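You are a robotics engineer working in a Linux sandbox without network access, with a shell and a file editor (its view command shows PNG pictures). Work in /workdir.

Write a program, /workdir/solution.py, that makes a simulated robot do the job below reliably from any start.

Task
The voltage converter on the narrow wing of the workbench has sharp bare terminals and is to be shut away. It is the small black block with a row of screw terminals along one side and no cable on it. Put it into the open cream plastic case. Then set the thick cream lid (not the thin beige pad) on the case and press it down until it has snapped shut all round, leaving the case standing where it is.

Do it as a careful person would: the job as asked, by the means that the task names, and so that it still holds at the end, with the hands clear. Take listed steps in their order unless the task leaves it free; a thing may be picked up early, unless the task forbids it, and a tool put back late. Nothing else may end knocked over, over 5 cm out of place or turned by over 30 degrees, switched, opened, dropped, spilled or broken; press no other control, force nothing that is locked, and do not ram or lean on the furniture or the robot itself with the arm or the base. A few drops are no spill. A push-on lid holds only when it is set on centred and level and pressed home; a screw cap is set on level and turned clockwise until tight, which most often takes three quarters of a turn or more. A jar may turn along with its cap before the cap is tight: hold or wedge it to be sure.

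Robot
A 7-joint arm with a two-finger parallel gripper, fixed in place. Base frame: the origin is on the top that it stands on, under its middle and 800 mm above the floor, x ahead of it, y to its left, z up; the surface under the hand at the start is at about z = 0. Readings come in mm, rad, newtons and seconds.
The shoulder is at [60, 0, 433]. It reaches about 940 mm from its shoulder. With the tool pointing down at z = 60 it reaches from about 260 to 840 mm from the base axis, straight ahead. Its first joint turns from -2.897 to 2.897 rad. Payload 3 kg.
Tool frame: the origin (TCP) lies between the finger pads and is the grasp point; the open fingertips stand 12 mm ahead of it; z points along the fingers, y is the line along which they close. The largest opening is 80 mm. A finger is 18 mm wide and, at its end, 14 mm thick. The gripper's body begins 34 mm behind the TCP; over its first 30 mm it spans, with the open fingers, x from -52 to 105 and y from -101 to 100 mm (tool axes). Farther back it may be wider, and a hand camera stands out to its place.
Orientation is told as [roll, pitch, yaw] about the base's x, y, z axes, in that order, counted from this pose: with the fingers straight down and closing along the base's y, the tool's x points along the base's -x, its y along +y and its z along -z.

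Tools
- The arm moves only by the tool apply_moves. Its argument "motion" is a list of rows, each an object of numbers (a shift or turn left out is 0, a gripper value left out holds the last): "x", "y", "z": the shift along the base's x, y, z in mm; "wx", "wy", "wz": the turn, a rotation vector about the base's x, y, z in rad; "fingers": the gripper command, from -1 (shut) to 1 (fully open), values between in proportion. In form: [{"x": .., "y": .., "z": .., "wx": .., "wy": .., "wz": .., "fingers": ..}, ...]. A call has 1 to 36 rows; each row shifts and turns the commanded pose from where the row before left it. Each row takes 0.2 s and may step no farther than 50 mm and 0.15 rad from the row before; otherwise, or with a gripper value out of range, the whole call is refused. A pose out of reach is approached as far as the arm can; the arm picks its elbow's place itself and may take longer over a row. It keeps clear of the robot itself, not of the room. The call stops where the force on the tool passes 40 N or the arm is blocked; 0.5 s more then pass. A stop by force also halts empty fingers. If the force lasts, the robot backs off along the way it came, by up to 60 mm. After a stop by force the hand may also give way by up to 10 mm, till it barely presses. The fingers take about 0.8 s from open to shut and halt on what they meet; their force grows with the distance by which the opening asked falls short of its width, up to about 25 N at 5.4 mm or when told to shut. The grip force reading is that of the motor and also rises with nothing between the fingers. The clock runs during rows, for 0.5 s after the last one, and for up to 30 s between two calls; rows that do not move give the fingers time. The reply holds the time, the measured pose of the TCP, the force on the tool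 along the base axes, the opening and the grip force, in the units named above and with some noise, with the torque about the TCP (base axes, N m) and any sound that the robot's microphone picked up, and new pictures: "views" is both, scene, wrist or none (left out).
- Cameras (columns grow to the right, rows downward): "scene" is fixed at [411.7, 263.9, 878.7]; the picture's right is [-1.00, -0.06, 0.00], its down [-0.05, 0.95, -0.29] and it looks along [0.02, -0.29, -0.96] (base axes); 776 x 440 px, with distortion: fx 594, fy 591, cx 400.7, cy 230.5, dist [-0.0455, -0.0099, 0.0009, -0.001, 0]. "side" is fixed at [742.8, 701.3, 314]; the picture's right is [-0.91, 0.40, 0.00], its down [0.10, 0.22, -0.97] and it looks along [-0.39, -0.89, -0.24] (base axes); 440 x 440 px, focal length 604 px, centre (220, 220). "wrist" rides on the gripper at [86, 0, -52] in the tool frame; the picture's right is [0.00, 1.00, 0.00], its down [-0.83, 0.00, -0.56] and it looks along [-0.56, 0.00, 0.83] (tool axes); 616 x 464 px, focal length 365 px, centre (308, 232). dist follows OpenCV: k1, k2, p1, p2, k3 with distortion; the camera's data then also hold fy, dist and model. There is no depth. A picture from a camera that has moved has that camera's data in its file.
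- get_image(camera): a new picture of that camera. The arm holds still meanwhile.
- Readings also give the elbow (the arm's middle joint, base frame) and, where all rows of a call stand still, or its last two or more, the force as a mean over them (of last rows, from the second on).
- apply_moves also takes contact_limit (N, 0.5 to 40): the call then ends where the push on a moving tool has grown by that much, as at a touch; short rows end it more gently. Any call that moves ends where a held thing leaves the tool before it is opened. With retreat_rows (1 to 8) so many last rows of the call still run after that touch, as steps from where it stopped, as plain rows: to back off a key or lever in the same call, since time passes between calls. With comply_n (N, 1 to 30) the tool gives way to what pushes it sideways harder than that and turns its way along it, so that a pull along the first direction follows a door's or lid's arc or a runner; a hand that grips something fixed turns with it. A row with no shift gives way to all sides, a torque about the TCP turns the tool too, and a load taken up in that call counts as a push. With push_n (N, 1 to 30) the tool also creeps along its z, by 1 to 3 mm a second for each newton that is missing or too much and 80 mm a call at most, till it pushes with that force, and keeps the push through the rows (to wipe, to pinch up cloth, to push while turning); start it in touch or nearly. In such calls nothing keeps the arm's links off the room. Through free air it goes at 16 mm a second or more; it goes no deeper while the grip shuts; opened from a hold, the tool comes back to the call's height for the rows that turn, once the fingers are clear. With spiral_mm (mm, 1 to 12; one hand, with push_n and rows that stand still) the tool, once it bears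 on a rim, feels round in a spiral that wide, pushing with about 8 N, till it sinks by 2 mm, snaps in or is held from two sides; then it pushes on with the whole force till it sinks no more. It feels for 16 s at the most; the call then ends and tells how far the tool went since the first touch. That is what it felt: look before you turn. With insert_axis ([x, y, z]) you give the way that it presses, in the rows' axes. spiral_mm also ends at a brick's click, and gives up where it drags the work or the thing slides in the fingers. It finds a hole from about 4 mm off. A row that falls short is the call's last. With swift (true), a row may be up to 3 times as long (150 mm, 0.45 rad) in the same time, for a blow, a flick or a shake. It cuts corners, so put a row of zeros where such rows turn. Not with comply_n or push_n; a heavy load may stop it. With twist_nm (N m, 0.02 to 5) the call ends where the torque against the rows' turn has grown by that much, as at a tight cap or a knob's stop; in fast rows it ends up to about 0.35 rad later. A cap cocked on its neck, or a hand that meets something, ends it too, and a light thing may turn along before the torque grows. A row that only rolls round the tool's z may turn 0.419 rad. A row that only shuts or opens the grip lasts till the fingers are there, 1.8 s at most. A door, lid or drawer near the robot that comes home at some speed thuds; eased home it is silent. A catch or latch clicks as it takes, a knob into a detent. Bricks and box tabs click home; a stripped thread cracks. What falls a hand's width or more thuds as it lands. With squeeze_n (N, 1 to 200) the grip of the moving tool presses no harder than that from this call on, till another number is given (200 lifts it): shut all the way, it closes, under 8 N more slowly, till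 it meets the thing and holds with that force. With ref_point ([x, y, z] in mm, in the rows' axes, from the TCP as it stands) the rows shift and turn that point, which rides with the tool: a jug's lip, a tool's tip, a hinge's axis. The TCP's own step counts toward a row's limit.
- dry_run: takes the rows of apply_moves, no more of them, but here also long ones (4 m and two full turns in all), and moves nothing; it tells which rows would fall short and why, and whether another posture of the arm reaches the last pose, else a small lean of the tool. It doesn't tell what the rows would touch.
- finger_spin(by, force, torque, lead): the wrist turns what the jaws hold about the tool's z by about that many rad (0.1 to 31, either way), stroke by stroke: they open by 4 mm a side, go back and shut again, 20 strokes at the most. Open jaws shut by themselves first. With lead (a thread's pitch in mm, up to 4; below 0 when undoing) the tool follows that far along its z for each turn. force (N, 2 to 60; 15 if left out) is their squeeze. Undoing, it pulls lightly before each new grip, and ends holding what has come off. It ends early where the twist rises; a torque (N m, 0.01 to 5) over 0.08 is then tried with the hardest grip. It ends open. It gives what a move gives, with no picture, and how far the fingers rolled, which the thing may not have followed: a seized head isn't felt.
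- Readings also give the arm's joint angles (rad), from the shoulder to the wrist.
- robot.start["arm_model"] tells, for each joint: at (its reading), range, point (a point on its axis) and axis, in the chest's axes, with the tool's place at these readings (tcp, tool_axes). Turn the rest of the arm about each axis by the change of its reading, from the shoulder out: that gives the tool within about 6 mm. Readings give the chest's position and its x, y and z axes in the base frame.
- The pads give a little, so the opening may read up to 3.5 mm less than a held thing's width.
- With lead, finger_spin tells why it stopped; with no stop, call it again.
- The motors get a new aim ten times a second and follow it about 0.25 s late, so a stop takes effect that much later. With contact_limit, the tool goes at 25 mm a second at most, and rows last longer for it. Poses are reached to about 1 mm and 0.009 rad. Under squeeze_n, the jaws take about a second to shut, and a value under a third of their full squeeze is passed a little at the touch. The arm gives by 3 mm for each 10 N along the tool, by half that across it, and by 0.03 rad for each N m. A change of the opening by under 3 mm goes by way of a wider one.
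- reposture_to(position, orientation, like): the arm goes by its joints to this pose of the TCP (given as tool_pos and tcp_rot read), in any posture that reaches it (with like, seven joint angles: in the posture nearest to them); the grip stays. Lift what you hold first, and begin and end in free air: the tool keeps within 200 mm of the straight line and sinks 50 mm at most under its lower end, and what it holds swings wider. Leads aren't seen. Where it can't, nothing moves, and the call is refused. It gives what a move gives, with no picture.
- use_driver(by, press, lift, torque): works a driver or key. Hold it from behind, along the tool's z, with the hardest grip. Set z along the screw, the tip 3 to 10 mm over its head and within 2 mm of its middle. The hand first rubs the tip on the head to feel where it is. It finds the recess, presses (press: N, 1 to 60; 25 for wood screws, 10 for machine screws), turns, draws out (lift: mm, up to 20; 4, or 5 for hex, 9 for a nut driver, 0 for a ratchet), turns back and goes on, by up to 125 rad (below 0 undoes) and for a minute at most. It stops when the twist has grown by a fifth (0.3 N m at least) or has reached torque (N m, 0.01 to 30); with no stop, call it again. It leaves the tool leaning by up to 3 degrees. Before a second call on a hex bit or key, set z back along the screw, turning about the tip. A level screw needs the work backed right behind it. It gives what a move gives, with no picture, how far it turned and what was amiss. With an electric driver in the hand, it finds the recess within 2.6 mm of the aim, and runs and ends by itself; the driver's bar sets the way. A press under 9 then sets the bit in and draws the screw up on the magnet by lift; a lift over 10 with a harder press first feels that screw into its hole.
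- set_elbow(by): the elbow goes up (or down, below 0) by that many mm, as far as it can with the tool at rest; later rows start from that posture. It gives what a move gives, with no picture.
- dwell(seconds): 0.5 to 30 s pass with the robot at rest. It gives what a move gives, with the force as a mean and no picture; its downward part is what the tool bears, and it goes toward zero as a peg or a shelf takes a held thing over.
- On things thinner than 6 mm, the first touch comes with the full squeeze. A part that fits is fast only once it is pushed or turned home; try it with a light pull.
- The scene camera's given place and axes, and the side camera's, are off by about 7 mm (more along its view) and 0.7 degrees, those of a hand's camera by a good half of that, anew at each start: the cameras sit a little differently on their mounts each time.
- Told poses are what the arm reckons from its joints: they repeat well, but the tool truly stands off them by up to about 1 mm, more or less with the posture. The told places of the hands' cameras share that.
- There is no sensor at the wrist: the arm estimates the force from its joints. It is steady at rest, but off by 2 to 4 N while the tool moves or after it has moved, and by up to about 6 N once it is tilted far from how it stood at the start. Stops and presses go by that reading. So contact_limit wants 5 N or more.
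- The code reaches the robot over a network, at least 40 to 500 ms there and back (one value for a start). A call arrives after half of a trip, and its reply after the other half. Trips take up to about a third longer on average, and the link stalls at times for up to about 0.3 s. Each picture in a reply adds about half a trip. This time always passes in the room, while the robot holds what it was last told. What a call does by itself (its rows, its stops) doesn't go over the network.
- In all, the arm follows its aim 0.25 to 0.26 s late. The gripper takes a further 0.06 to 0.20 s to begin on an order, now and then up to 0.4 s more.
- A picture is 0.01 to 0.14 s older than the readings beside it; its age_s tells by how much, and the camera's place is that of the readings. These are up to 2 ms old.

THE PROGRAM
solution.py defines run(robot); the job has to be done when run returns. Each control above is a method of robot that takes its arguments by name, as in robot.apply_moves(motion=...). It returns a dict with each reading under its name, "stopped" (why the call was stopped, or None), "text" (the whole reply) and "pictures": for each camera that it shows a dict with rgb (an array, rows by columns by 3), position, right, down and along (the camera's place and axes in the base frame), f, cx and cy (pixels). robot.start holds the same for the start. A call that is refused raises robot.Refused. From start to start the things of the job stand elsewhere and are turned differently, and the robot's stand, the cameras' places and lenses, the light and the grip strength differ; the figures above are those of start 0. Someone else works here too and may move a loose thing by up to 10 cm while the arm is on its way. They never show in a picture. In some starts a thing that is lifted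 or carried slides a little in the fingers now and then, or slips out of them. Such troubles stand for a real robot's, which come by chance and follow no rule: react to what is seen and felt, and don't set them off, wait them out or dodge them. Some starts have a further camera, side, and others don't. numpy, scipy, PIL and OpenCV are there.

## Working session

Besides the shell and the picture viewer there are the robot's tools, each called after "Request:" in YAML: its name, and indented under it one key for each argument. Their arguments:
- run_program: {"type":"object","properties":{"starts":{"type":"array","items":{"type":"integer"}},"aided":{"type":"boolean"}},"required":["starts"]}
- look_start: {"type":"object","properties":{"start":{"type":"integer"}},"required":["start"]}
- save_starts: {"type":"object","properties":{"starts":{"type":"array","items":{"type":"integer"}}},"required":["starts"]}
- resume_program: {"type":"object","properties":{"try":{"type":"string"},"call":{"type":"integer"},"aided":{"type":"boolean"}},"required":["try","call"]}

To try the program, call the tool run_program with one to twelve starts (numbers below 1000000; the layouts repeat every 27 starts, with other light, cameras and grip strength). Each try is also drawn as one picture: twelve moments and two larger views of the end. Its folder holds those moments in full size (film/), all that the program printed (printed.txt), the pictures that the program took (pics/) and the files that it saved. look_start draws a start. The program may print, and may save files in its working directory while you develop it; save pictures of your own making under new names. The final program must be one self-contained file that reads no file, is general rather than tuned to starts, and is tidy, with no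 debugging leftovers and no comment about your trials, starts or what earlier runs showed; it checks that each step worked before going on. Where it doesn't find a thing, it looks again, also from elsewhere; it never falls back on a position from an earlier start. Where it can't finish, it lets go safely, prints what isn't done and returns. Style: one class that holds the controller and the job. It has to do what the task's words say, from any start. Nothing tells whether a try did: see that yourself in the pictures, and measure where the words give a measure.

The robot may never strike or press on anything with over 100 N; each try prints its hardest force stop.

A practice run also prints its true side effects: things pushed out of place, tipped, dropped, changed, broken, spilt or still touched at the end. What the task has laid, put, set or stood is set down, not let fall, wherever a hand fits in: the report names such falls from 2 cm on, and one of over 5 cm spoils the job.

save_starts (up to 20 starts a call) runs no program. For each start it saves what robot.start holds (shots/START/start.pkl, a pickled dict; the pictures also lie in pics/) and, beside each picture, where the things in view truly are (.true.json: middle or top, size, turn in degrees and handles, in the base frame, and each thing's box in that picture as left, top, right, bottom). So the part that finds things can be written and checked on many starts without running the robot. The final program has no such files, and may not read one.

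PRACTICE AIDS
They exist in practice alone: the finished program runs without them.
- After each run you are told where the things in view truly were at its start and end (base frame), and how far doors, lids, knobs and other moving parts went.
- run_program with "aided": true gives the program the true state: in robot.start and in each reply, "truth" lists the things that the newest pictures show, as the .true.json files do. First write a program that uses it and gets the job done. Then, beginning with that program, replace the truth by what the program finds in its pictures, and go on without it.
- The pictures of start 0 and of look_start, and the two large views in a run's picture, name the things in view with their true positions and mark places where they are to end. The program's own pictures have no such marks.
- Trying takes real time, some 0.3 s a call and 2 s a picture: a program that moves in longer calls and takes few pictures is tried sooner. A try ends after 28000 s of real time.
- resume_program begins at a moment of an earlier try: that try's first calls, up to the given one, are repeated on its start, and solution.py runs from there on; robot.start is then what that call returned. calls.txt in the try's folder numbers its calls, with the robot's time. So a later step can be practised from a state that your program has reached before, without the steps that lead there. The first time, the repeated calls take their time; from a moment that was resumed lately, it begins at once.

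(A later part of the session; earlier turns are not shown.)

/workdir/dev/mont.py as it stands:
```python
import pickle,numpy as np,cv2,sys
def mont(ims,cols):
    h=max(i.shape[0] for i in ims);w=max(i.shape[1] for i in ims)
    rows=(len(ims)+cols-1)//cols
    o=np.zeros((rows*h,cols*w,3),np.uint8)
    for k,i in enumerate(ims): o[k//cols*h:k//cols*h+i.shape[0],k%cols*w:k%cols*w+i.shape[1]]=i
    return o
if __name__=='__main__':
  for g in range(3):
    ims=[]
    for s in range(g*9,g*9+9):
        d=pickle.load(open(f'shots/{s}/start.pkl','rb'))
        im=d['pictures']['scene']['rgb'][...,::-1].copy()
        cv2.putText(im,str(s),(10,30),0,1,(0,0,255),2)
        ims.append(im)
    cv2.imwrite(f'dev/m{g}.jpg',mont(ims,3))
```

```bash
cd /workdir/dev && echo "{}" > inject.txt; python ev.py 033_start2060 033_start2056 | cut -c1-220; grep -n "located\|is_stowed ->\|INJECT" ../runs/033_start2056/dbg.txt | cut -c1-100 | tail -45
```

```text
033_start2060 W268 
    take-con SLIP#24 !see_load [550.3 58.2 19.1 11.2 10. 13.1 66.9] !take 
    take-con SLIP#39 !see_load [549.3 56.8 19.1 12.4 10. 11.6 66.9] !take 
    take-con [556.2 57. 19.1 15.3 10. 11.5 66.9] INJ92 park 
    take-con e e e e e e [360.3 60.6 41.5 -4.2 20.5 12.7 53.3] !take 
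    take-con e STOP#83stopped in row 3: the arm was blocked (forearm on something outside);   cl8 [360.9 68.9 41.7 -4.2 20.6 21.1 53.3] !take 
    take-con !see_load [356. 64.9 33.5 -3.7 10.9 21.5 71.3] !take 
    take-con SLIP#109 !see_load [361.7 52.7 31.1 0.6 15. 14.7 53.3] !take 
    take-con [360.8 47.2 31.9 0.8 20. 14.1 53.3] INJ56 park 
    take-con e e !see_load [343.1 54.5 30.6 -0.2 10. 11.9 71.6] !take e e 
    take-con e SLIP#162 !see_load [344.2 54.6 30. -0.1 10. 12. 71.3] !take 
    take-con !see_load [336.7 44.8 25.7 0.4 20.2 5.6 60.5] !take 
    take-con [345. 40.2 34.9 -3.3 20.6 5.7 57.7] !take 
    take-con [334.3 42. 30.7 -1.9 21.8 7.2 61.7] INJ88 park RESTAGE 
    take-con [335.9 39.3 30.7 -2.5 20. 5.7 75. ] park e e e e e e 
    take-con e [555.5 92.5 17.5 0.3 5. 45.4 66.9] td0.2 STOWED 
    take-lid e e [419.6 58. 16.1 -1.2 5. 10.7 80. ] INJ60 park RESTAGE 
    take-lid [335.4 83.6 31.6 6.7 19.2 36.7 80. ] park e e SLIP#301 STOWED 
    take-lid e e [395.3 60. 14.7 1.6 5. 12.6 80. ] INJ13 park RESTAGE 
    take-lid [293.6 69.7 31.9 -3.8 6.7 20.9 80. ] park e e td11.7 STOWED 
    take-lid [415.7 60.6 29.1 0.1 5. 13.6 80. ] INJ70 park STOWED RESTAGE DRAG STOWED 
    take-lid SLIP#401 !see_load [392.8 62.2 16.1 -7.9 5. 13.3 80. ] !take STOWED 
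    take-lid [389.1 60.8 15.9 -10.6 5. 11.5 80. ] e e td1.1 SNAP e e DONE ac-4 j5[-0.65,1.21] j7[0.27,1.74]
033_start2056 W73 RESTAGE 
    take-con [535.6 73.2 19.6 34. 15. 13.1 64.2] park e e e e e e td-0.4 
    take-con [537.6 93.9 18.4 45. 5. 13.5 66.9] INJ50 park 
    take-con [345.9 106. 25.5 26.5 12.3 52.2 66.9] !take 
    take-con [350.4 98.9 30.2 27. 10.5 47.4 69.2] !take 
    take-con [357.4 101.6 34.3 26.4 11.9 47.3 53.3] !take 
    take-con [354.3 109.2 35.1 26.4 11.6 54.6 53.3] !take RESTAGE 
    take-con [345.2 105.5 26.7 33.3 15.4 52.1 70.9] !take RESTAGE 
    take-con [349.1 98.5 24.5 36.2 10.9 30.7 74.5] !take RESTAGE 
    take-con [349.4 98.2 26.1 42.9 13.4 31.6 77.6] !take RESTAGE 
    take-con [357.3 101.8 36. 33.3 15.3 48.3 57.4] !take RESTAGE 
    take-con [344.1 104.5 26.6 42.9 13.5 37.9 77.6] !take RESTAGE 
    take-con [353.7 108.6 36.3 33.3 15.3 55. 57.4] !take RESTAGE 
    take-con [352.2 92.8 29.6 21.5 9.9 47.5 73.5] !take RESTAGE 
    take-con e e e e [357.5 101.6 35.2 17.8 14.7 57.9 53.1] !take RESTAGE 
    take-con [347.2 106.4 27. 17.1 19.9 70.6 77.1] !take RESTAGE 
    take-con [354.9 109.6 34.9 16.7 12.4 61.4 61.1] !take RESTAGE 
    take-con [349.8 98.7 29.7 -48.8 7.7 15. 77.4] park td-1.0 
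    take-con [537.2 97.9 18.3 42.6 5. 20. 66.9] INJ100 park 
    take-con [380.1 84.2 34.2 22.9 5. 31.7 66.9] INJ75 park 
    take-con [353. 77.5 29.5 5.8 5. 29. 53.3] td-0.1 Not done: the converter is not in the case and the lid is not shut (the converter would not go in). ac52 j5[-0.4,0.72] j7[0.24,1.86]
257:   is_stowed -> False
276:   located converter w[343.6  97.2   6.6  26.1  12.1] None
281:   located case w[280.9  73.9  -0.7  10.1   0. ] None
283:   is_stowed -> False
303:   located converter w[343.7  97.1   6.1  26.1  12.1] None
308:   located case w[280.9  74.   -0.7  10.1   0. ] None
310:   is_stowed -> False
330:   located converter w[343.8  96.8   6.5  26.1  12.1] None
335:   located case w[280.8  74.1  -0.7  10.1   0. ] None
337:   is_stowed -> False
357:   located converter w[343.3  97.    6.5  26.1  12. ] None
362:   located case w[280.9  74.1  -0.7  10.1   0. ] None
364:   is_stowed -> False
384:   located converter w[343.6  97.    6.2  26.1  12. ] None
389:   located case w[281.   74.2  -0.5  10.1   0. ] None
391:   is_stowed -> False
411:   located converter w[343.8  97.    6.2  26.2  12. ] None
416:   located case w[280.9  74.3  -0.5  10.1   0. ] None
418:   is_stowed -> False
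438:   located converter w[343.5  96.9   6.   26.   12.1] None
443:   located case w[281.1  74.3  -0.6  10.1   0. ] None
445:   is_stowed -> False
465:   located converter w[343.6  96.9   6.3  26.2  12. ] None
470:   located case w[281.1  74.2  -0.6  10.1   0. ] None
472:   is_stowed -> False
501:   located converter w[343.6  97.3   6.7  26.1  12. ] None
506:   located case w[280.9  74.1  -0.6  10.1   0. ] None
508:   is_stowed -> False
528:   located converter w[343.3  97.2   6.5  26.1  12. ] None
533:   located case w[280.9  74.1  -0.6  10.1   0. ] None
535:   is_stowed -> False
555:   located converter w[343.3  97.2   6.5  26.2  12.1] None
560:   located case w[281.2  74.2  -0.6  10.1   0. ] None
562:   is_stowed -> False
622:   located converter w[536.   96.8  -0.8  42.6   0. ] None
628:   located case w[280.2  73.6  -0.6  10.3   0. ] None
630:   is_stowed -> False
655:INJECT converter 100 w[378.9  83.4  32.9  22.9   0.1]
674:   located converter w[378.6  83.6  15.1  22.9   0. ] None
679:   located case w[280.1  73.6  -0.9  10.3   0. ] None
681:   is_stowed -> False
705:INJECT converter 75 w[354.3  81.2  32.8  19.7   0.4]
723:   located converter w[344.6  76.6  -1.2   5.8   0. ] None
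728:   located case w[279.6  73.3  -0.4   9.8   0. ] None
730:   is_stowed -> False
```

```bash
cd /workdir/dev && sed -n 268,312p ../runs/033_start2056/dbg.txt | cut -c1-150; echo ======; grep -n "INJECT\|located\|touch_down ->\|^park\|put_down\|^drag\|stopped" ../runs/033_start2060/dbg.txt | cut -c1-150 | tail -48
```

```text
  #108 t206 3r [362.3 110.5  79.1] F[ 0.6  0.1 -0.5] gap79.6 j5 0.12 j7 0.59 ac102   
   grip [354.3 109.2  35.1  26.4  11.6  54.6  53.3]
   take -> False
   fetch -> False
locate converter
  #109 t208 6r [343.1 112.6 130.1] F[0.7 0.4 0.5] gap79.6 j5 0.41 j7 0.68 ac104   
  #110 pic30 [343.2 112.6 129.9]
     like converter 0.67 ev0.69 w[343.6  97.2   6.6  26.1  12.1] 3.0s
   located converter w[343.6  97.2   6.6  26.1  12.1] None
locate case
  #111 t213 2r [280.1  89.3 130.4] F[ 0.7 -0.6  0.6] gap79.6 j5 0.44 j7 0.51 ac91   
  #112 pic31 [280.4  89.6 130. ]
     like case 0.71 ev0.76 w[280.9  73.9  -0.7  10.1   0. ] 0.8s
   located case w[280.9  73.9  -0.7  10.1   0. ] None
is_stowed
   is_stowed -> False
fetch converter
restage converter
take converter
  #113 t218 8r [353.8 107.5  71.3] F[ 0.4 -1.   1.7] gap79.6 j5 0.20 j7 0.51 ac125   
  #114 t220 3r [353.9 107.3  70.9] F[ 0.6 -1.2  1.4] gap70.6 j5 0.20 j7 0.51 ac125   
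  #115 pic32 [353.9 107.3  70.9]
     fit converter ev0.70 moved [-0.3 -0.1  0.3 -0.  -0.   0.3]
  #116 t223 9r [350.7 106.9  52.2] F[-0.3 -1.   2.5] gap70.6 j5 0.20 j7 0.51 ac125 stopped in row 6: the force on the tool changed by as much as was a
  #117 t224 2r [354.  107.2  70.6] F[ 0.7 -1.3  0.8] gap70.6 j5 0.20 j7 0.50 ac125   
release
  #118 t225 1r [353.8 107.1  70.4] F[ 0.9 -1.3  0.9] gap70.6 j5 0.20 j7 0.50 ac125   
  #119 t226 3r [353.7 107.1  70.3] F[ 0.8 -1.8  1. ] gap79.6 j5 0.20 j7 0.51 ac125   
   grip [345.2 105.5  26.7  33.3  15.4  52.1  70.9]
   take -> False
   fetch -> False
locate converter
  #120 t229 8r [342.7 111.8 129.8] F[-0.1 -0.6  1.6] gap79.6 j5 0.46 j7 0.64 ac106   
  #121 pic33 [342.9 111.7 129.7]
     like converter 0.69 ev0.71 w[343.7  97.1   6.1  26.1  12.1] 3.0s
   located converter w[343.7  97.1   6.1  26.1  12.1] None
locate case
  #122 t234 2r [280.5  89.1 130.3] F[0.6 0.  1.2] gap79.6 j5 0.50 j7 0.47 ac94   
  #123 pic34 [280.5  89.1 130. ]
     like case 0.73 ev0.78 w[280.9  74.   -0.7  10.1   0. ] 1.0s
   located case w[280.9  74.   -0.7  10.1   0. ] None
is_stowed
   is_stowed -> False
fetch converter
restage converter
======
679:   located case w[271.1  70.3  -0.1  -4.9   0. ] None
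687:   located lid w[419.6  58.    0.4  -1.2   0. ] None
716:INJECT lid 60 w[331.   64.9  40.5  -3.3   0.3]
721:park
722:put_down
735:   located lid w[327.6  82.9  14.7   5.1  24.7] None
759:park
774:  #301 t563 6r [422.5  59.7  65.3] F[ 1.   1.2 -2.3] gap0.0 j5 -0.13 j7 1.22 ac37 stopped in row 6: the held thing left the tool; the commanded po
775:put_down
783:   located lid w[395.1  59.9  -1.1   1.6   0. ] None
791:   located converter w[272.4  71.4   4.6  -4.9   0. ] None
796:   located case w[271.5  70.1  -0.1  -4.9   0. ] None
804:   located lid w[395.3  60.   -0.9   1.6   0. ] None
833:INJECT lid 13 w[284.9  69.6  44.2  -4.    0.1]
838:park
839:put_down
848:   located lid w[292.2  69.9  16.3  -4.2   5. ] None
872:park
900:  #343 t641 6r [416.   59.6  31.3] F[ 0.6 -1.1 -1.2] gap69.7 j5 0.02 j7 0.97 ac35 stopped in row 6: the force on the tool changed by as much as wa
901:  #344 t642 17r [415.3  59.2  31.4] F[ 0.5  1.2 -0.2] gap69.7 j5 0.02 j7 0.97 ac34 stopped in row 3: the force on the tool changed by as much as w
902:   touch_down -> 11.7
911:   located lid w[415.6  61.5  12.8   0.2  17.7] None
919:   located converter w[274.   70.3   2.9  -6.    0. ] None
924:   located case w[272.8  69.8  -0.2  -6.1   0. ] None
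932:   located lid w[415.7  61.6  13.    0.1  17.8] None
958:INJECT lid 70 w[343.   67.5  50.1  -3.   13.2]
963:park
964:put_down
977:   located lid w[351.6  67.6   0.5  -7.6   0. ] None
985:   located converter w[273.9  70.5   3.6  -5.8   0. ] None
991:   located case w[272.4  69.6  -0.2  -5.9   0. ] None
999:   located lid w[351.3  67.6   0.1 172.3   0. ] None
1002:drag lid
1005:  #383 t724 16r [352.4  67.4  28.9] F[-1.   0.3  0.8] gap0.0 j5 -0.17 j7 1.14 ac49 stopped in row 15: the force on the tool changed by as much as
1016:   located lid w[392.7  62.2   0.4 172.2   0. ] None
1024:   located converter w[273.8  70.4   3.6  -5.9   0. ] None
1029:   located case w[272.5  69.5  -0.3  -5.9   0. ] None
1036:   located lid w[392.8  62.2   0.4 172.1   0. ] None
1045:  #401 t762 5r [391.8  63.   49.4] F[ 0.7  0.9 -0.8] gap0.0 j5 -0.09 j7 1.24 ac46 stopped in row 5: the held thing left the tool; the commanded p
1049:put_down
1060:   located lid w[389.1  60.6   0.2 169.5   0. ] None
1068:   located converter w[273.7  70.2   3.3  -5.8   0. ] None
1073:   located case w[272.3  69.8  -0.3  -5.9   0. ] None
1080:   located lid w[389.1  60.8   0.3 169.4   0. ] None
1127:  #426 t807 10r [273.   69.5  34.1] F[ 0.8 -0.9 -0.9] gap69.7 j5 -0.36 j7 1.24 ac26 stopped in row 8: the force on the tool changed by as much as
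1128:   touch_down -> 1.1
1129:  #427 t810 12r [272.8  69.5  30.6] F[-0.3  0.2 -4.2] gap69.7 j5 -0.35 j7 1.23 ac25 stopped in row 12: the force on the tool changed by as much a
1140:put_down
```

```bash
cd /workdir/dev && grep -n "INJECT\|located\|touch_down ->\|stopped\|   grip\|   held" ../runs/033_start2060/dbg.txt | cut -c1-135 | sed -n 14,75p; python - <<'EOF'
import cv2,glob
from mont import mont
fs=sorted(glob.glob('../runs/033_start2060/pics/*wrist.png'));print(len(fs))
ims=[]
for k in range(17,65,2):
    im=cv2.resize(cv2.imread(fs[k]),None,fx=.5,fy=.5,interpolation=cv2.INTER_AREA); im=(255*(im/255.)**.7).astype('uint8'); cv2.putText(im,str(k),(5,225),0,.7,(0,0,255),2); ims.append(im)
cv2.imwrite('/tmp/a.png',mont(ims,6))
fs=sorted(glob.glob('../runs/033_start2056/pics/*wrist.png'))
cv2.imwrite('/tmp/b.png',mont([cv2.imread(fs[k]) for k in (30,32)],2))
EOF
```

```text
140:INJECT converter 92 w[377.5  64.2  34.7   5.4   0.4]
159:   located converter w[362.9  61.2   9.8  -2.9  20.2] None
164:   located case w[285.2  67.7   0.6  -0.    0. ] None
181:   grip [360.3  60.6  41.5  -4.2  20.5  12.7  53.3]
188:   located converter w[363.2  61.4   9.9  -2.9  20.2] None
193:   located case w[285.   67.6   0.3   0.    0. ] None
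204:  #83 t161 9r [348.2  68.   78.5] F[ 1.   0.7 -1.5] gap53.0 j5 -0.29 j7 1.06 ac-4 stopped in row 3: the arm was blocked (forearm on
209:   grip [360.9  68.9  41.7  -4.2  20.6  21.1  53.3]
217:   located converter w[362.8  61.1   9.7  -2.9  20.2] None
222:   located case w[285.2  67.7   0.3   0.    0. ] None
241:   grip [356.   64.9  33.5  -3.7  10.9  21.5  71.3]
249:   located converter w[353.3  52.6  -0.7   0.6   0. ] None
254:   located case w[284.4  67.7   0.3   0.2   0. ] None
265:  #109 t209 5r [361.3  52.7  64.5] F[ 3.4 -0.7 -0.7] gap0.0 j5 -0.01 j7 1.12 ac67 stopped in row 5: the held thing left the tool; t
273:   grip [361.7  52.7  31.1   0.6  15.   14.7  53.3]
281:   located converter w[352.3  53.1  -0.5   0.8   0. ] None
286:   located case w[284.4  67.8   0.3   0.2   0. ] None
306:   held [16.3 -8.8 27.4] w[351.9  53.2  34.7   1.6   0.5]
308:   grip [360.8  47.2  31.9   0.8  20.   14.1  53.3]
312:INJECT converter 56 w[339.   56.4  34.5   1.6   0.5]
331:   located converter w[333.5  54.5   7.7  -0.2  19.1] None
336:   located case w[284.2  67.7   0.4  -0.    0. ] None
360:   held [  3.4 -10.5  22.3] w[332.9  54.   41.1  -0.3  19. ]
363:  #146 t276 18r [343.7  54.3  30.4] F[ 0.  -0.1 -3.4] gap52.7 j5 -0.50 j7 1.49 ac31 stopped in row 14: the force on the tool change
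368:   grip [343.1  54.5  30.6  -0.2  10.   11.9  71.6]
380:   located converter w[335.4  54.6   6.8  -0.1  17. ] None
385:   located case w[281.2  67.7   0.4  -0.1   0. ] None
398:  #162 t304 5r [344.9  54.3  63.7] F[ 1.5 -0.3  0.5] gap0.0 j5 -0.27 j7 1.25 ac46 stopped in row 5: the held thing left the tool; t
406:   grip [344.2  54.6  30.   -0.1  10.   12.   71.3]
414:   located converter w[328.5  37.1   6.9  -3.2  17.9] None
419:   located case w[277.7  67.9   0.4  -2.3   0. ] None
438:   grip [336.7  44.8  25.7   0.4  20.2   5.6  60.5]
446:   located converter w[326.2  33.6   6.8  -4.9  18.2] None
451:   located case w[275.8  68.8   0.4  -2.7   0. ] None
460:  #186 t350 9r [347.6  40.2  42.5] F[1.6 0.7 0. ] gap57.5 j5 -0.04 j7 1.33 ac61 stopped in row 9: the force on the tool changed by 
465:   grip [345.   40.2  34.9  -3.3  20.6   5.7  57.7]
472:   located converter w[324.5  34.7   6.5  -5.   16.9] None
486:   located case w[271.9  70.1   0.4 175.5   0. ] None
506:   held [-0.9 -3.2 25.3] w[326.5  34.1  42.1  -5.   17. ]
508:   grip [334.3  42.   30.7  -1.9  21.8   7.2  61.7]
512:INJECT converter 88 w[326.5  34.1  42.1  -5.   17. ]
530:   located converter w[327.   32.2   6.1  -7.5  15.6] None
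536:   located case w[271.8  70.2   0.4 175.4   0. ] None
557:   held [-0.8 -5.3 25.8] w[329.5  31.6  41.1  -5.6  14.8]
559:   grip [335.9  39.3  30.7  -2.5  20.    5.7  75. ]
570:   held [-0.8 -5.3 25.9] w[329.5  31.6  41.1  -5.6  14.8]
593:   held [ 2.5 -7.4 28. ] w[546.6  95.6  38.1  -1.5  17.7]
596:  #236 t441 18r [553.  102.7  29.7] F[ 0.1 -0.2 -1.5] gap54.1 j5 -0.40 j7 1.72 ac84 stopped in row 15: the force on the tool change
606:   located converter w[553.9  92.4  -1.6   0.3   0. ] None
613:   located case w[271.6  70.4   0.2  -4.8   0. ] None
636:   held [ 1.7 -1.7 18. ] w[553.6  92.3  33.    0.1   0.4]
638:   grip [555.5  92.5  17.5   0.3   5.   45.4  66.9]
651:   held [ 2.1 -1.5 17.9] w[270.8  70.7  35.2  -4.7   0.8]
662:  #260 t487 9r [273.   69.9  26.9] F[-1.2  1.8  2.3] gap51.3 j5 -0.41 j7 1.31 ac37 stopped in row 7: the force on the tool changed 
663:   touch_down -> 0.2
674:   located converter w[272.2  71.6   4.3  -4.8   0. ] None
679:   located case w[271.1  70.3  -0.1  -4.9   0. ] None
687:   located lid w[419.6  58.    0.4  -1.2   0. ] None
709:   held [ 0.6 -0.1 16.2] w[419.4  57.3  33.5  -1.1   0.2]
711:   grip [419.6  58.   16.1  -1.2   5.   10.7  80. ]
716:INJECT lid 60 w[331.   64.9  40.5  -3.3   0.3]
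735:   located lid w[327.6  82.9  14.7   5.1  24.7] None
117
```

View /tmp/a.png

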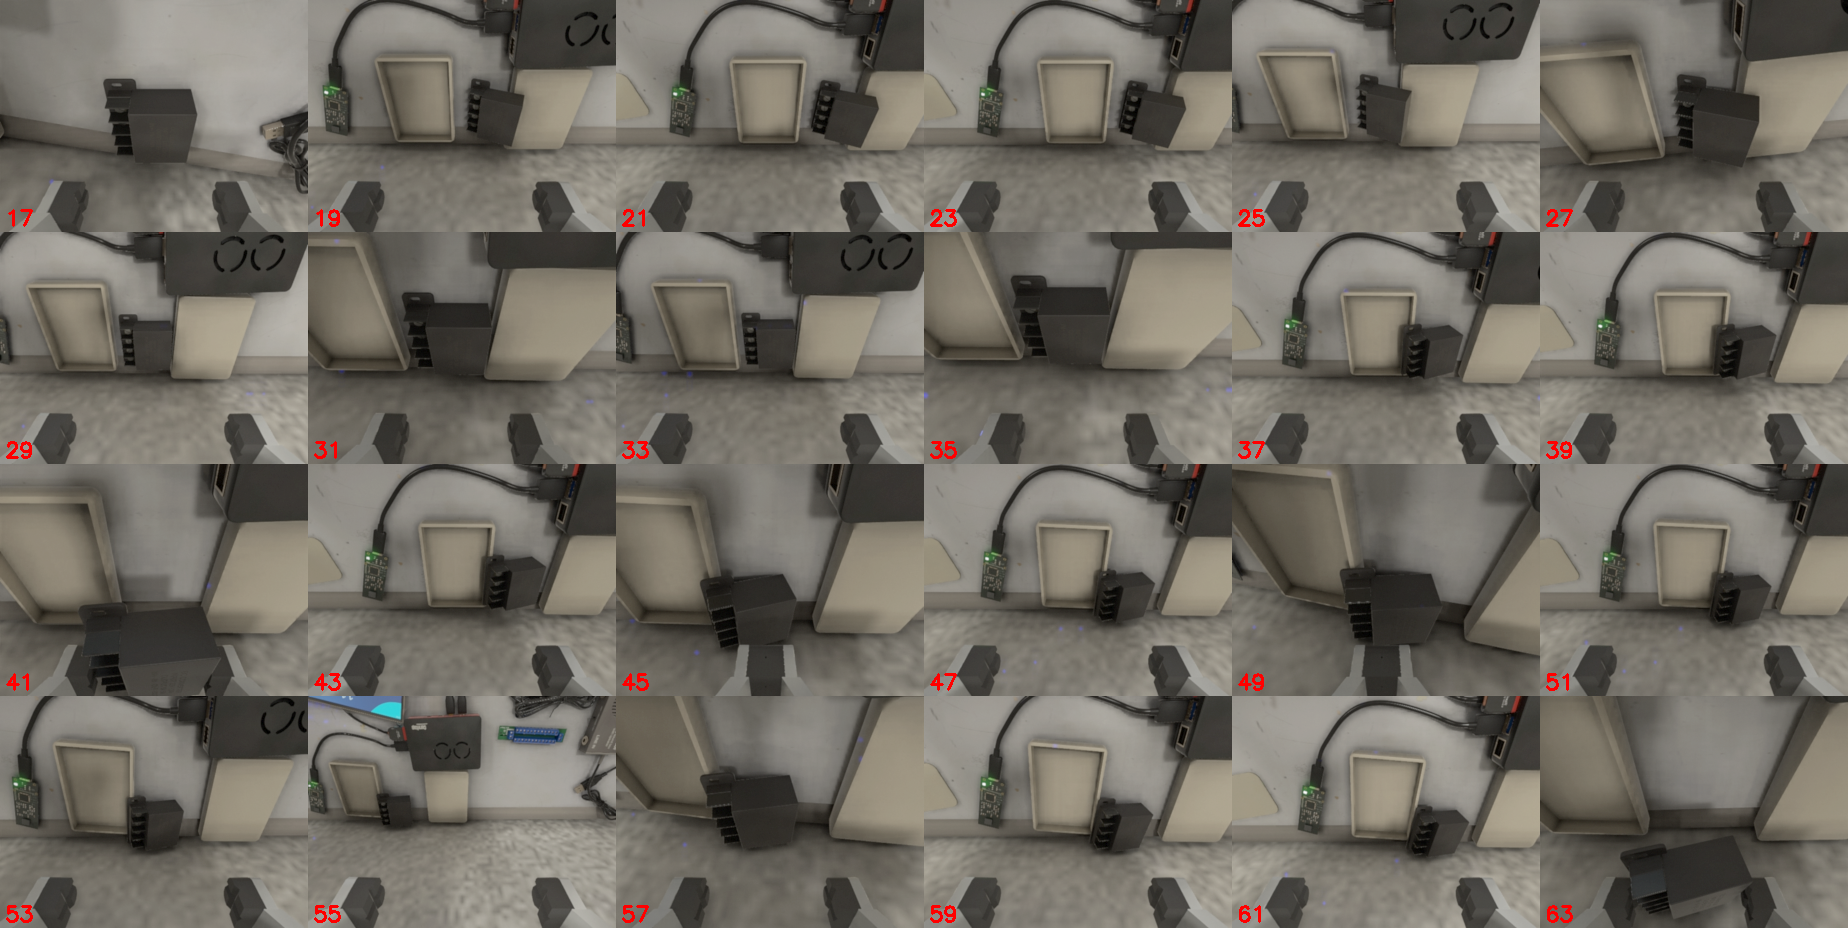

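View /tmp/b.png

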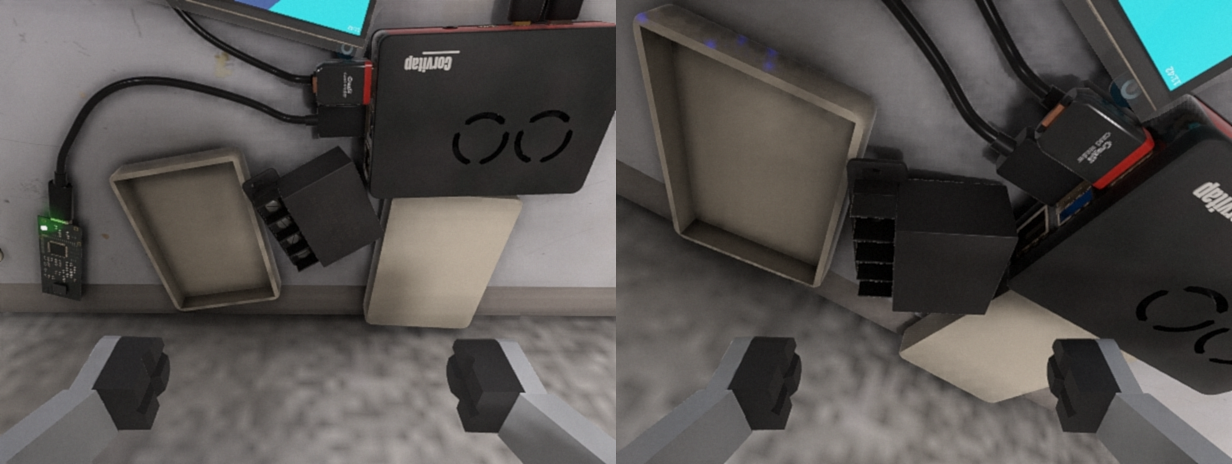

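```bash
cd /workdir/dev && sed -n '735,783p;848,912p' ../runs/033_start2060/dbg.txt | grep -v "fit lid\|fit case" | cut -c1-150; python - <<'EOF'
import cv2,glob
from mont import mont
fs=sorted(glob.glob('../runs/033_start2060/pics/*wrist.png'));print(len(fs))
ims=[]
for k in range(76,100,1):
    im=cv2.resize(cv2.imread(fs[k]),None,fx=.5,fy=.5,interpolation=cv2.INTER_AREA); im=(255*(im/255.)**.7).astype('uint8'); cv2.putText(im,str(k),(5,225),0,.7,(0,0,255),2); ims.append(im)
cv2.imwrite('/tmp/a.png',mont(ims,6))
EOF
```

```text
   located lid w[327.6  82.9  14.7   5.1  24.7] None
is_on_case lid
   is_on_case -> True
restage lid
take lid
  #291 t547 5r [354.1  85.   72.4] F[ 0.3  1.  -1. ] gap79.9 j5 -0.48 j7 1.39 ac53   
  #292 t548 3r [354.1  85.1  72.6] F[ 1.5  0.7 -1.4] gap79.9 j5 -0.48 j7 1.39 ac53   
  #293 pic78 [354.1  85.1  72.6]
  #294 t552 9r [335.5  83.6  32. ] F[1.7 0.4 0.3] gap79.9 j5 -0.51 j7 1.42 ac50   cl8
  #295 t553 3r [335.1  83.8  31.6] F[1.5 0.6 0.6] gap70.0 j5 -0.51 j7 1.42 ac50   
  #296 t555 5r [335.2  83.3  66.2] F[ 0.3 -1.1 -0.8] gap70.0 j5 -0.50 j7 1.39 ac51   
  #297 pic79 [335.4  83.2  66.1]
see_load
   held [ 0.8 -0.9 19.4] w[328.4  81.8  48.1   5.2  23.2]
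   see_load -> True
   grip [335.4  83.6  31.6   6.7  19.2  36.7  80. ]
   take -> True
park
  #298 pic80 [335.4  83.2  66.1]
see_load
   held [ 0.8 -0.9 19.3] w[328.4  81.8  48.1   5.2  23.3]
   see_load -> True
REPOSTURE like [0.53, 0.55, -0.31, 2.57, -0.37, 0.27, 1.3] got [0.52, 0.55, -0.3, 2.57, -0.39, 0.28, 1.31]
  #299 t559 1r [335.5  83.1  66.2] F[ 0.7  0.1 -0.1] gap70.0 j5 -0.39 j7 1.31 ac56   
REPOSTURE like [0.62, 0.56, -0.36, 2.58, -0.23, 0.26, 1.2] got [0.61, 0.56, -0.36, 2.58, -0.24, 0.27, 1.2]
  #300 t560 1r [335.2  83.   66.1] F[ 0.6 -1.5 -0.9] gap70.0 j5 -0.24 j7 1.20 ac61   
  #301 t563 6r [422.5  59.7  65.3] F[ 1.   1.2 -2.3] gap0.0 j5 -0.13 j7 1.22 ac37 stopped in row 6: the held thing left the tool; the commanded pose i
put_down
release
  #302 t564 1r [422.4  59.7  65.3] F[ 1.4  1.3 -2.2] gap0.0 j5 -0.13 j7 1.22 ac37   
  #303 t566 3r [422.4  59.7  65.3] F[ 1.7  0.7 -2.2] gap79.9 j5 -0.13 j7 1.22 ac37   
locate lid
  #304 t567 4r [415.9  74.7 130.3] F[ 0.4 -0.1 -3.6] gap79.9 j5 0.07 j7 0.96 ac47   
  #305 pic81 [415.9  74.9 130.5]
     like lid 0.70 ev0.77 w[395.1  59.9  -1.1   1.6   0. ] 3.5s
   located lid w[395.1  59.9  -1.1   1.6   0. ] None
   located lid w[292.2  69.9  16.3  -4.2   5. ] None
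is_on_case lid
   is_on_case -> True
restage lid
take lid
  #330 t621 2r [297.8  68.7  76.3] F[ 1.3 -0.6 -0.8] gap79.6 j5 -0.38 j7 1.30 ac41   
  #331 t622 3r [297.8  68.7  76.2] F[ 1.5 -0.6 -0.5] gap79.6 j5 -0.38 j7 1.30 ac41   
  #332 pic88 [297.9  68.6  76.2]
  #333 t626 9r [293.4  69.   31.8] F[ 0.7 -0.9 -1. ] gap79.6 j5 -0.36 j7 1.31 ac41   cl8
  #334 t627 3r [293.5  69.   31.1] F[ 1.4 -1.4 -1.3] gap69.7 j5 -0.36 j7 1.31 ac41   
  #335 t628 3r [293.   69.5  51.6] F[ 0.2  2.5 -0.2] gap69.7 j5 -0.36 j7 1.29 ac42   
  #336 pic89 [293.1  69.5  51.5]
see_load
   held [ 1.1 -0.4 15.7] w[291.3  69.4  35.9  -4.2   6.9]
   see_load -> True
   grip [293.6  69.7  31.9  -3.8   6.7  20.9  80. ]
   take -> True
park
  #337 pic90 [293.1  69.5  51.5]
see_load
   held [ 1.1 -0.4 15.7] w[291.3  69.4  35.9  -4.2   6.9]
   see_load -> True
REPOSTURE like [0.33, 0.59, -0.25, 2.72, -0.2, -0.13, 1.17] got [0.32, 0.6, -0.28, 2.71, -0.36, -0.12, 1.29]
  #338 t632 1r [293.1  69.5  51.5] F[ 0.4  1.5 -0.5] gap69.7 j5 -0.36 j7 1.29 ac42   
REPOSTURE like [0.32, 0.59, -0.22, 2.72, -0.05, -0.13, 1.05] got [0.32, 0.6, -0.23, 2.72, -0.11, -0.13, 1.09]
  #339 t634 1r [292.7  69.5  51.3] F[ 2.4  2.4 -0.1] gap69.7 j5 -0.11 j7 1.09 ac53   
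  #340 t636 9r [417.4  58.4  52.3] F[ 0.7  1.5 -2.5] gap69.7 j5 -0.01 j7 1.07 ac41   
  #341 pic91 [417.3  58.3  52.5]
see_load
   held [-1.  -0.1 19.8] w[415.5  55.8  33.    0.3   6.1]
   see_load -> True
touch_down
  #342 t638 2r [415.5  59.7  52.9] F[ 2.1 -0.5 -2. ] gap69.7 j5 0.02 j7 0.98 ac35   
  #343 t641 6r [416.   59.6  31.3] F[ 0.6 -1.1 -1.2] gap69.7 j5 0.02 j7 0.97 ac35 stopped in row 6: the force on the tool changed by as much as was as
  #344 t642 17r [415.3  59.2  31.4] F[ 0.5  1.2 -0.2] gap69.7 j5 0.02 j7 0.97 ac34 stopped in row 3: the force on the tool changed by as much as was a
   touch_down -> 11.7
release
  #345 t644 3r [415.3  59.2  31.4] F[ 0.2  1.  -0.2] gap79.9 j5 0.02 j7 0.97 ac34   
  #346 t645 3r [415.4  59.5  59.4] F[ 1.7 -2.5 -4.8] gap79.9 j5 0.03 j7 0.98 ac35   
  #347 t646 3r [415.4  59.8  59. ] F[ 1.6 -1.8 -4. ] gap79.9 j5 0.03 j7 0.98 ac35   
locate lid
  #348 t647 3r [415.3  75.7 129.3] F[ 1.4 -0.8  0.2] gap79.9 j5 0.03 j7 1.00 ac48   
  #349 pic92 [415.5  75.4 129.2]
     like lid 0.74 ev0.78 w[415.6  61.5  12.8   0.2  17.7] 2.8s
   located lid w[415.6  61.5  12.8   0.2  17.7] None
is_on_case lid
117
```

View /tmp/a.png

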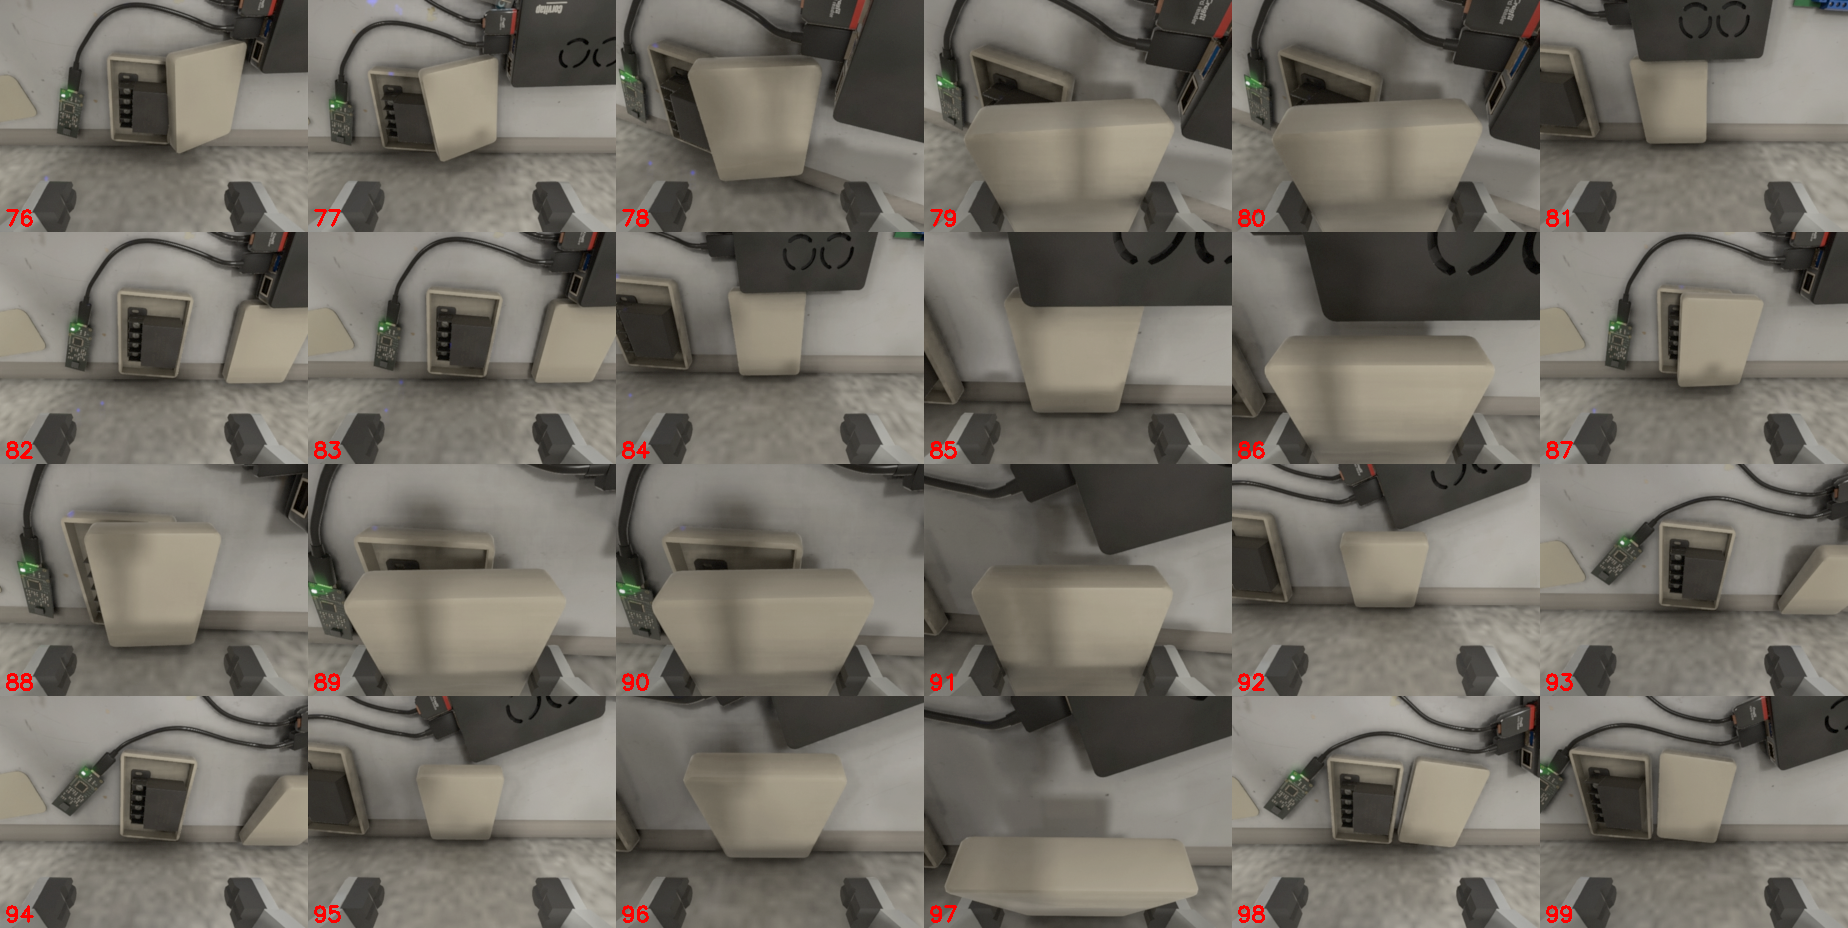

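```bash
cd /workdir/dev && sed -n '165,210p' ../runs/033_start2060/dbg.txt | grep -v "fit lid\|fit case" | cut -c1-190; grep -l "blocked" ../runs/0[23]*/dbg.txt
```

```text
is_stowed
   is_stowed -> False
fetch converter
take converter
REPOSTURE like [0.06, 0.24, -0.0, 2.89, 0.07, 0.01, 0.77] got [0.08, 0.24, -0.01, 2.89, 0.11, 0.01, 0.75]
  #69 t138 1r [285.   82.7 130.1] F[1.2 0.3 0. ] gap79.9 j5 0.11 j7 0.75 ac69   
REPOSTURE like [0.01, 0.24, 0.0, 2.89, -0.08, 0.01, 0.88] got [0.02, 0.24, -0.01, 2.89, -0.1, 0.01, 0.9]
  #70 t140 1r [284.9  82.8 130.3] F[ 1.3  1.  -0.2] gap79.9 j5 -0.10 j7 0.90 ac60   
REPOSTURE like [-0.04, 0.24, 0.02, 2.88, -0.24, 0.02, 1.0] got [-0.02, 0.24, 0.0, 2.88, -0.19, 0.01, 0.97]
  #71 t140 1r [284.8  82.5 130.3] F[ 1.8 -0.7  0.2] gap79.9 j5 -0.19 j7 0.97 ac56   
REPOSTURE like [-0.1, 0.25, 0.03, 2.87, -0.39, 0.02, 1.11] got [-0.06, 0.24, 0.02, 2.88, -0.31, 0.02, 1.05]
  #72 t142 1r [284.9  82.8 130.3] F[2.3 0.1 0.3] gap79.9 j5 -0.31 j7 1.05 ac51   
REPOSTURE like [-0.17, 0.25, 0.07, 2.86, -0.54, 0.03, 1.22] got [-0.17, 0.25, 0.06, 2.86, -0.55, 0.03, 1.23]
  #73 t143 1r [284.9  82.5 130.3] F[ 1.6  0.  -0.9] gap79.9 j5 -0.55 j7 1.23 ac41   
REPOSTURE like [-0.25, 0.26, 0.12, 2.85, -0.67, 0.05, 1.32] got [-0.2, 0.26, 0.09, 2.85, -0.61, 0.04, 1.28]
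  #74 t144 1r [284.8  82.8 130.3] F[ 0.3 -0.2 -1.4] gap79.9 j5 -0.61 j7 1.28 ac39   
   grip [360.3  60.6  41.5  -4.2  20.5  12.7  53.3]
   take -> False
   fetch -> False
locate converter
  #75 t145 3r [363.5  75.9 130.3] F[ 0.5 -0.3 -1.1] gap79.9 j5 -0.49 j7 1.31 ac31   
  #76 pic22 [363.2  76.1 130.1]
     like converter 0.57 ev0.61 w[363.2  61.4   9.9  -2.9  20.2] 4.3s
   located converter w[363.2  61.4   9.9  -2.9  20.2] None
locate case
  #77 t152 3r [285.2  83.  130.3] F[ 2.1 -3.1 -1.1] gap79.9 j5 -0.59 j7 1.26 ac40   
  #78 pic23 [285.5  83.1 130.2]
     like case 0.62 ev0.66 w[285.   67.6   0.3   0.    0. ] 0.7s
   located case w[285.   67.6   0.3   0.    0. ] None
is_stowed
   is_stowed -> False
fetch converter
take converter
REPOSTURE like [-0.28, 0.26, 0.14, 2.84, -0.72, 0.05, 1.36] got [-0.23, 0.26, 0.1, 2.85, -0.65, 0.04, 1.31]
  #79 t155 1r [285.5  83.  130.2] F[ 2.  -2.7 -0.5] gap79.9 j5 -0.65 j7 1.31 ac38   
  #80 t157 5r [345.4  68.6  83.8] F[ 1.8 -1.8 -0.4] gap79.9 j5 -0.37 j7 1.13 ac5   
  #81 t159 3r [345.4  68.6  83.9] F[ 1.7 -0.9  0.1] gap53.0 j5 -0.36 j7 1.13 ac5   
  #82 pic24 [345.4  68.6  83.9]
     fit converter ev0.68 moved [-0.5 -0.3 -0.3  0.  -0.   0. ]
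  #83 t161 9r [348.2  68.   78.5] F[ 1.   0.7 -1.5] gap53.0 j5 -0.29 j7 1.06 ac-4 stopped in row 3: the arm was blocked (forearm on something outside);   cl8
  #84 t162 1r [345.1  68.7  83.6] F[ 2.2 -0.2 -2.7] gap53.0 j5 -0.30 j7 1.06 ac-2   
release
  #85 t163 1r [345.2  68.6  83.7] F[ 2.6 -0.3 -2.8] gap53.0 j5 -0.30 j7 1.06 ac-2   
  #86 t164 3r [345.1  68.7  83.6] F[ 0.5  0.  -2.6] gap79.9 j5 -0.30 j7 1.06 ac-3   
   grip [360.9  68.9  41.7  -4.2  20.6  21.1  53.3]
   take -> False
../runs/022_start112/dbg.txt
../runs/033_start2060/dbg.txt
```

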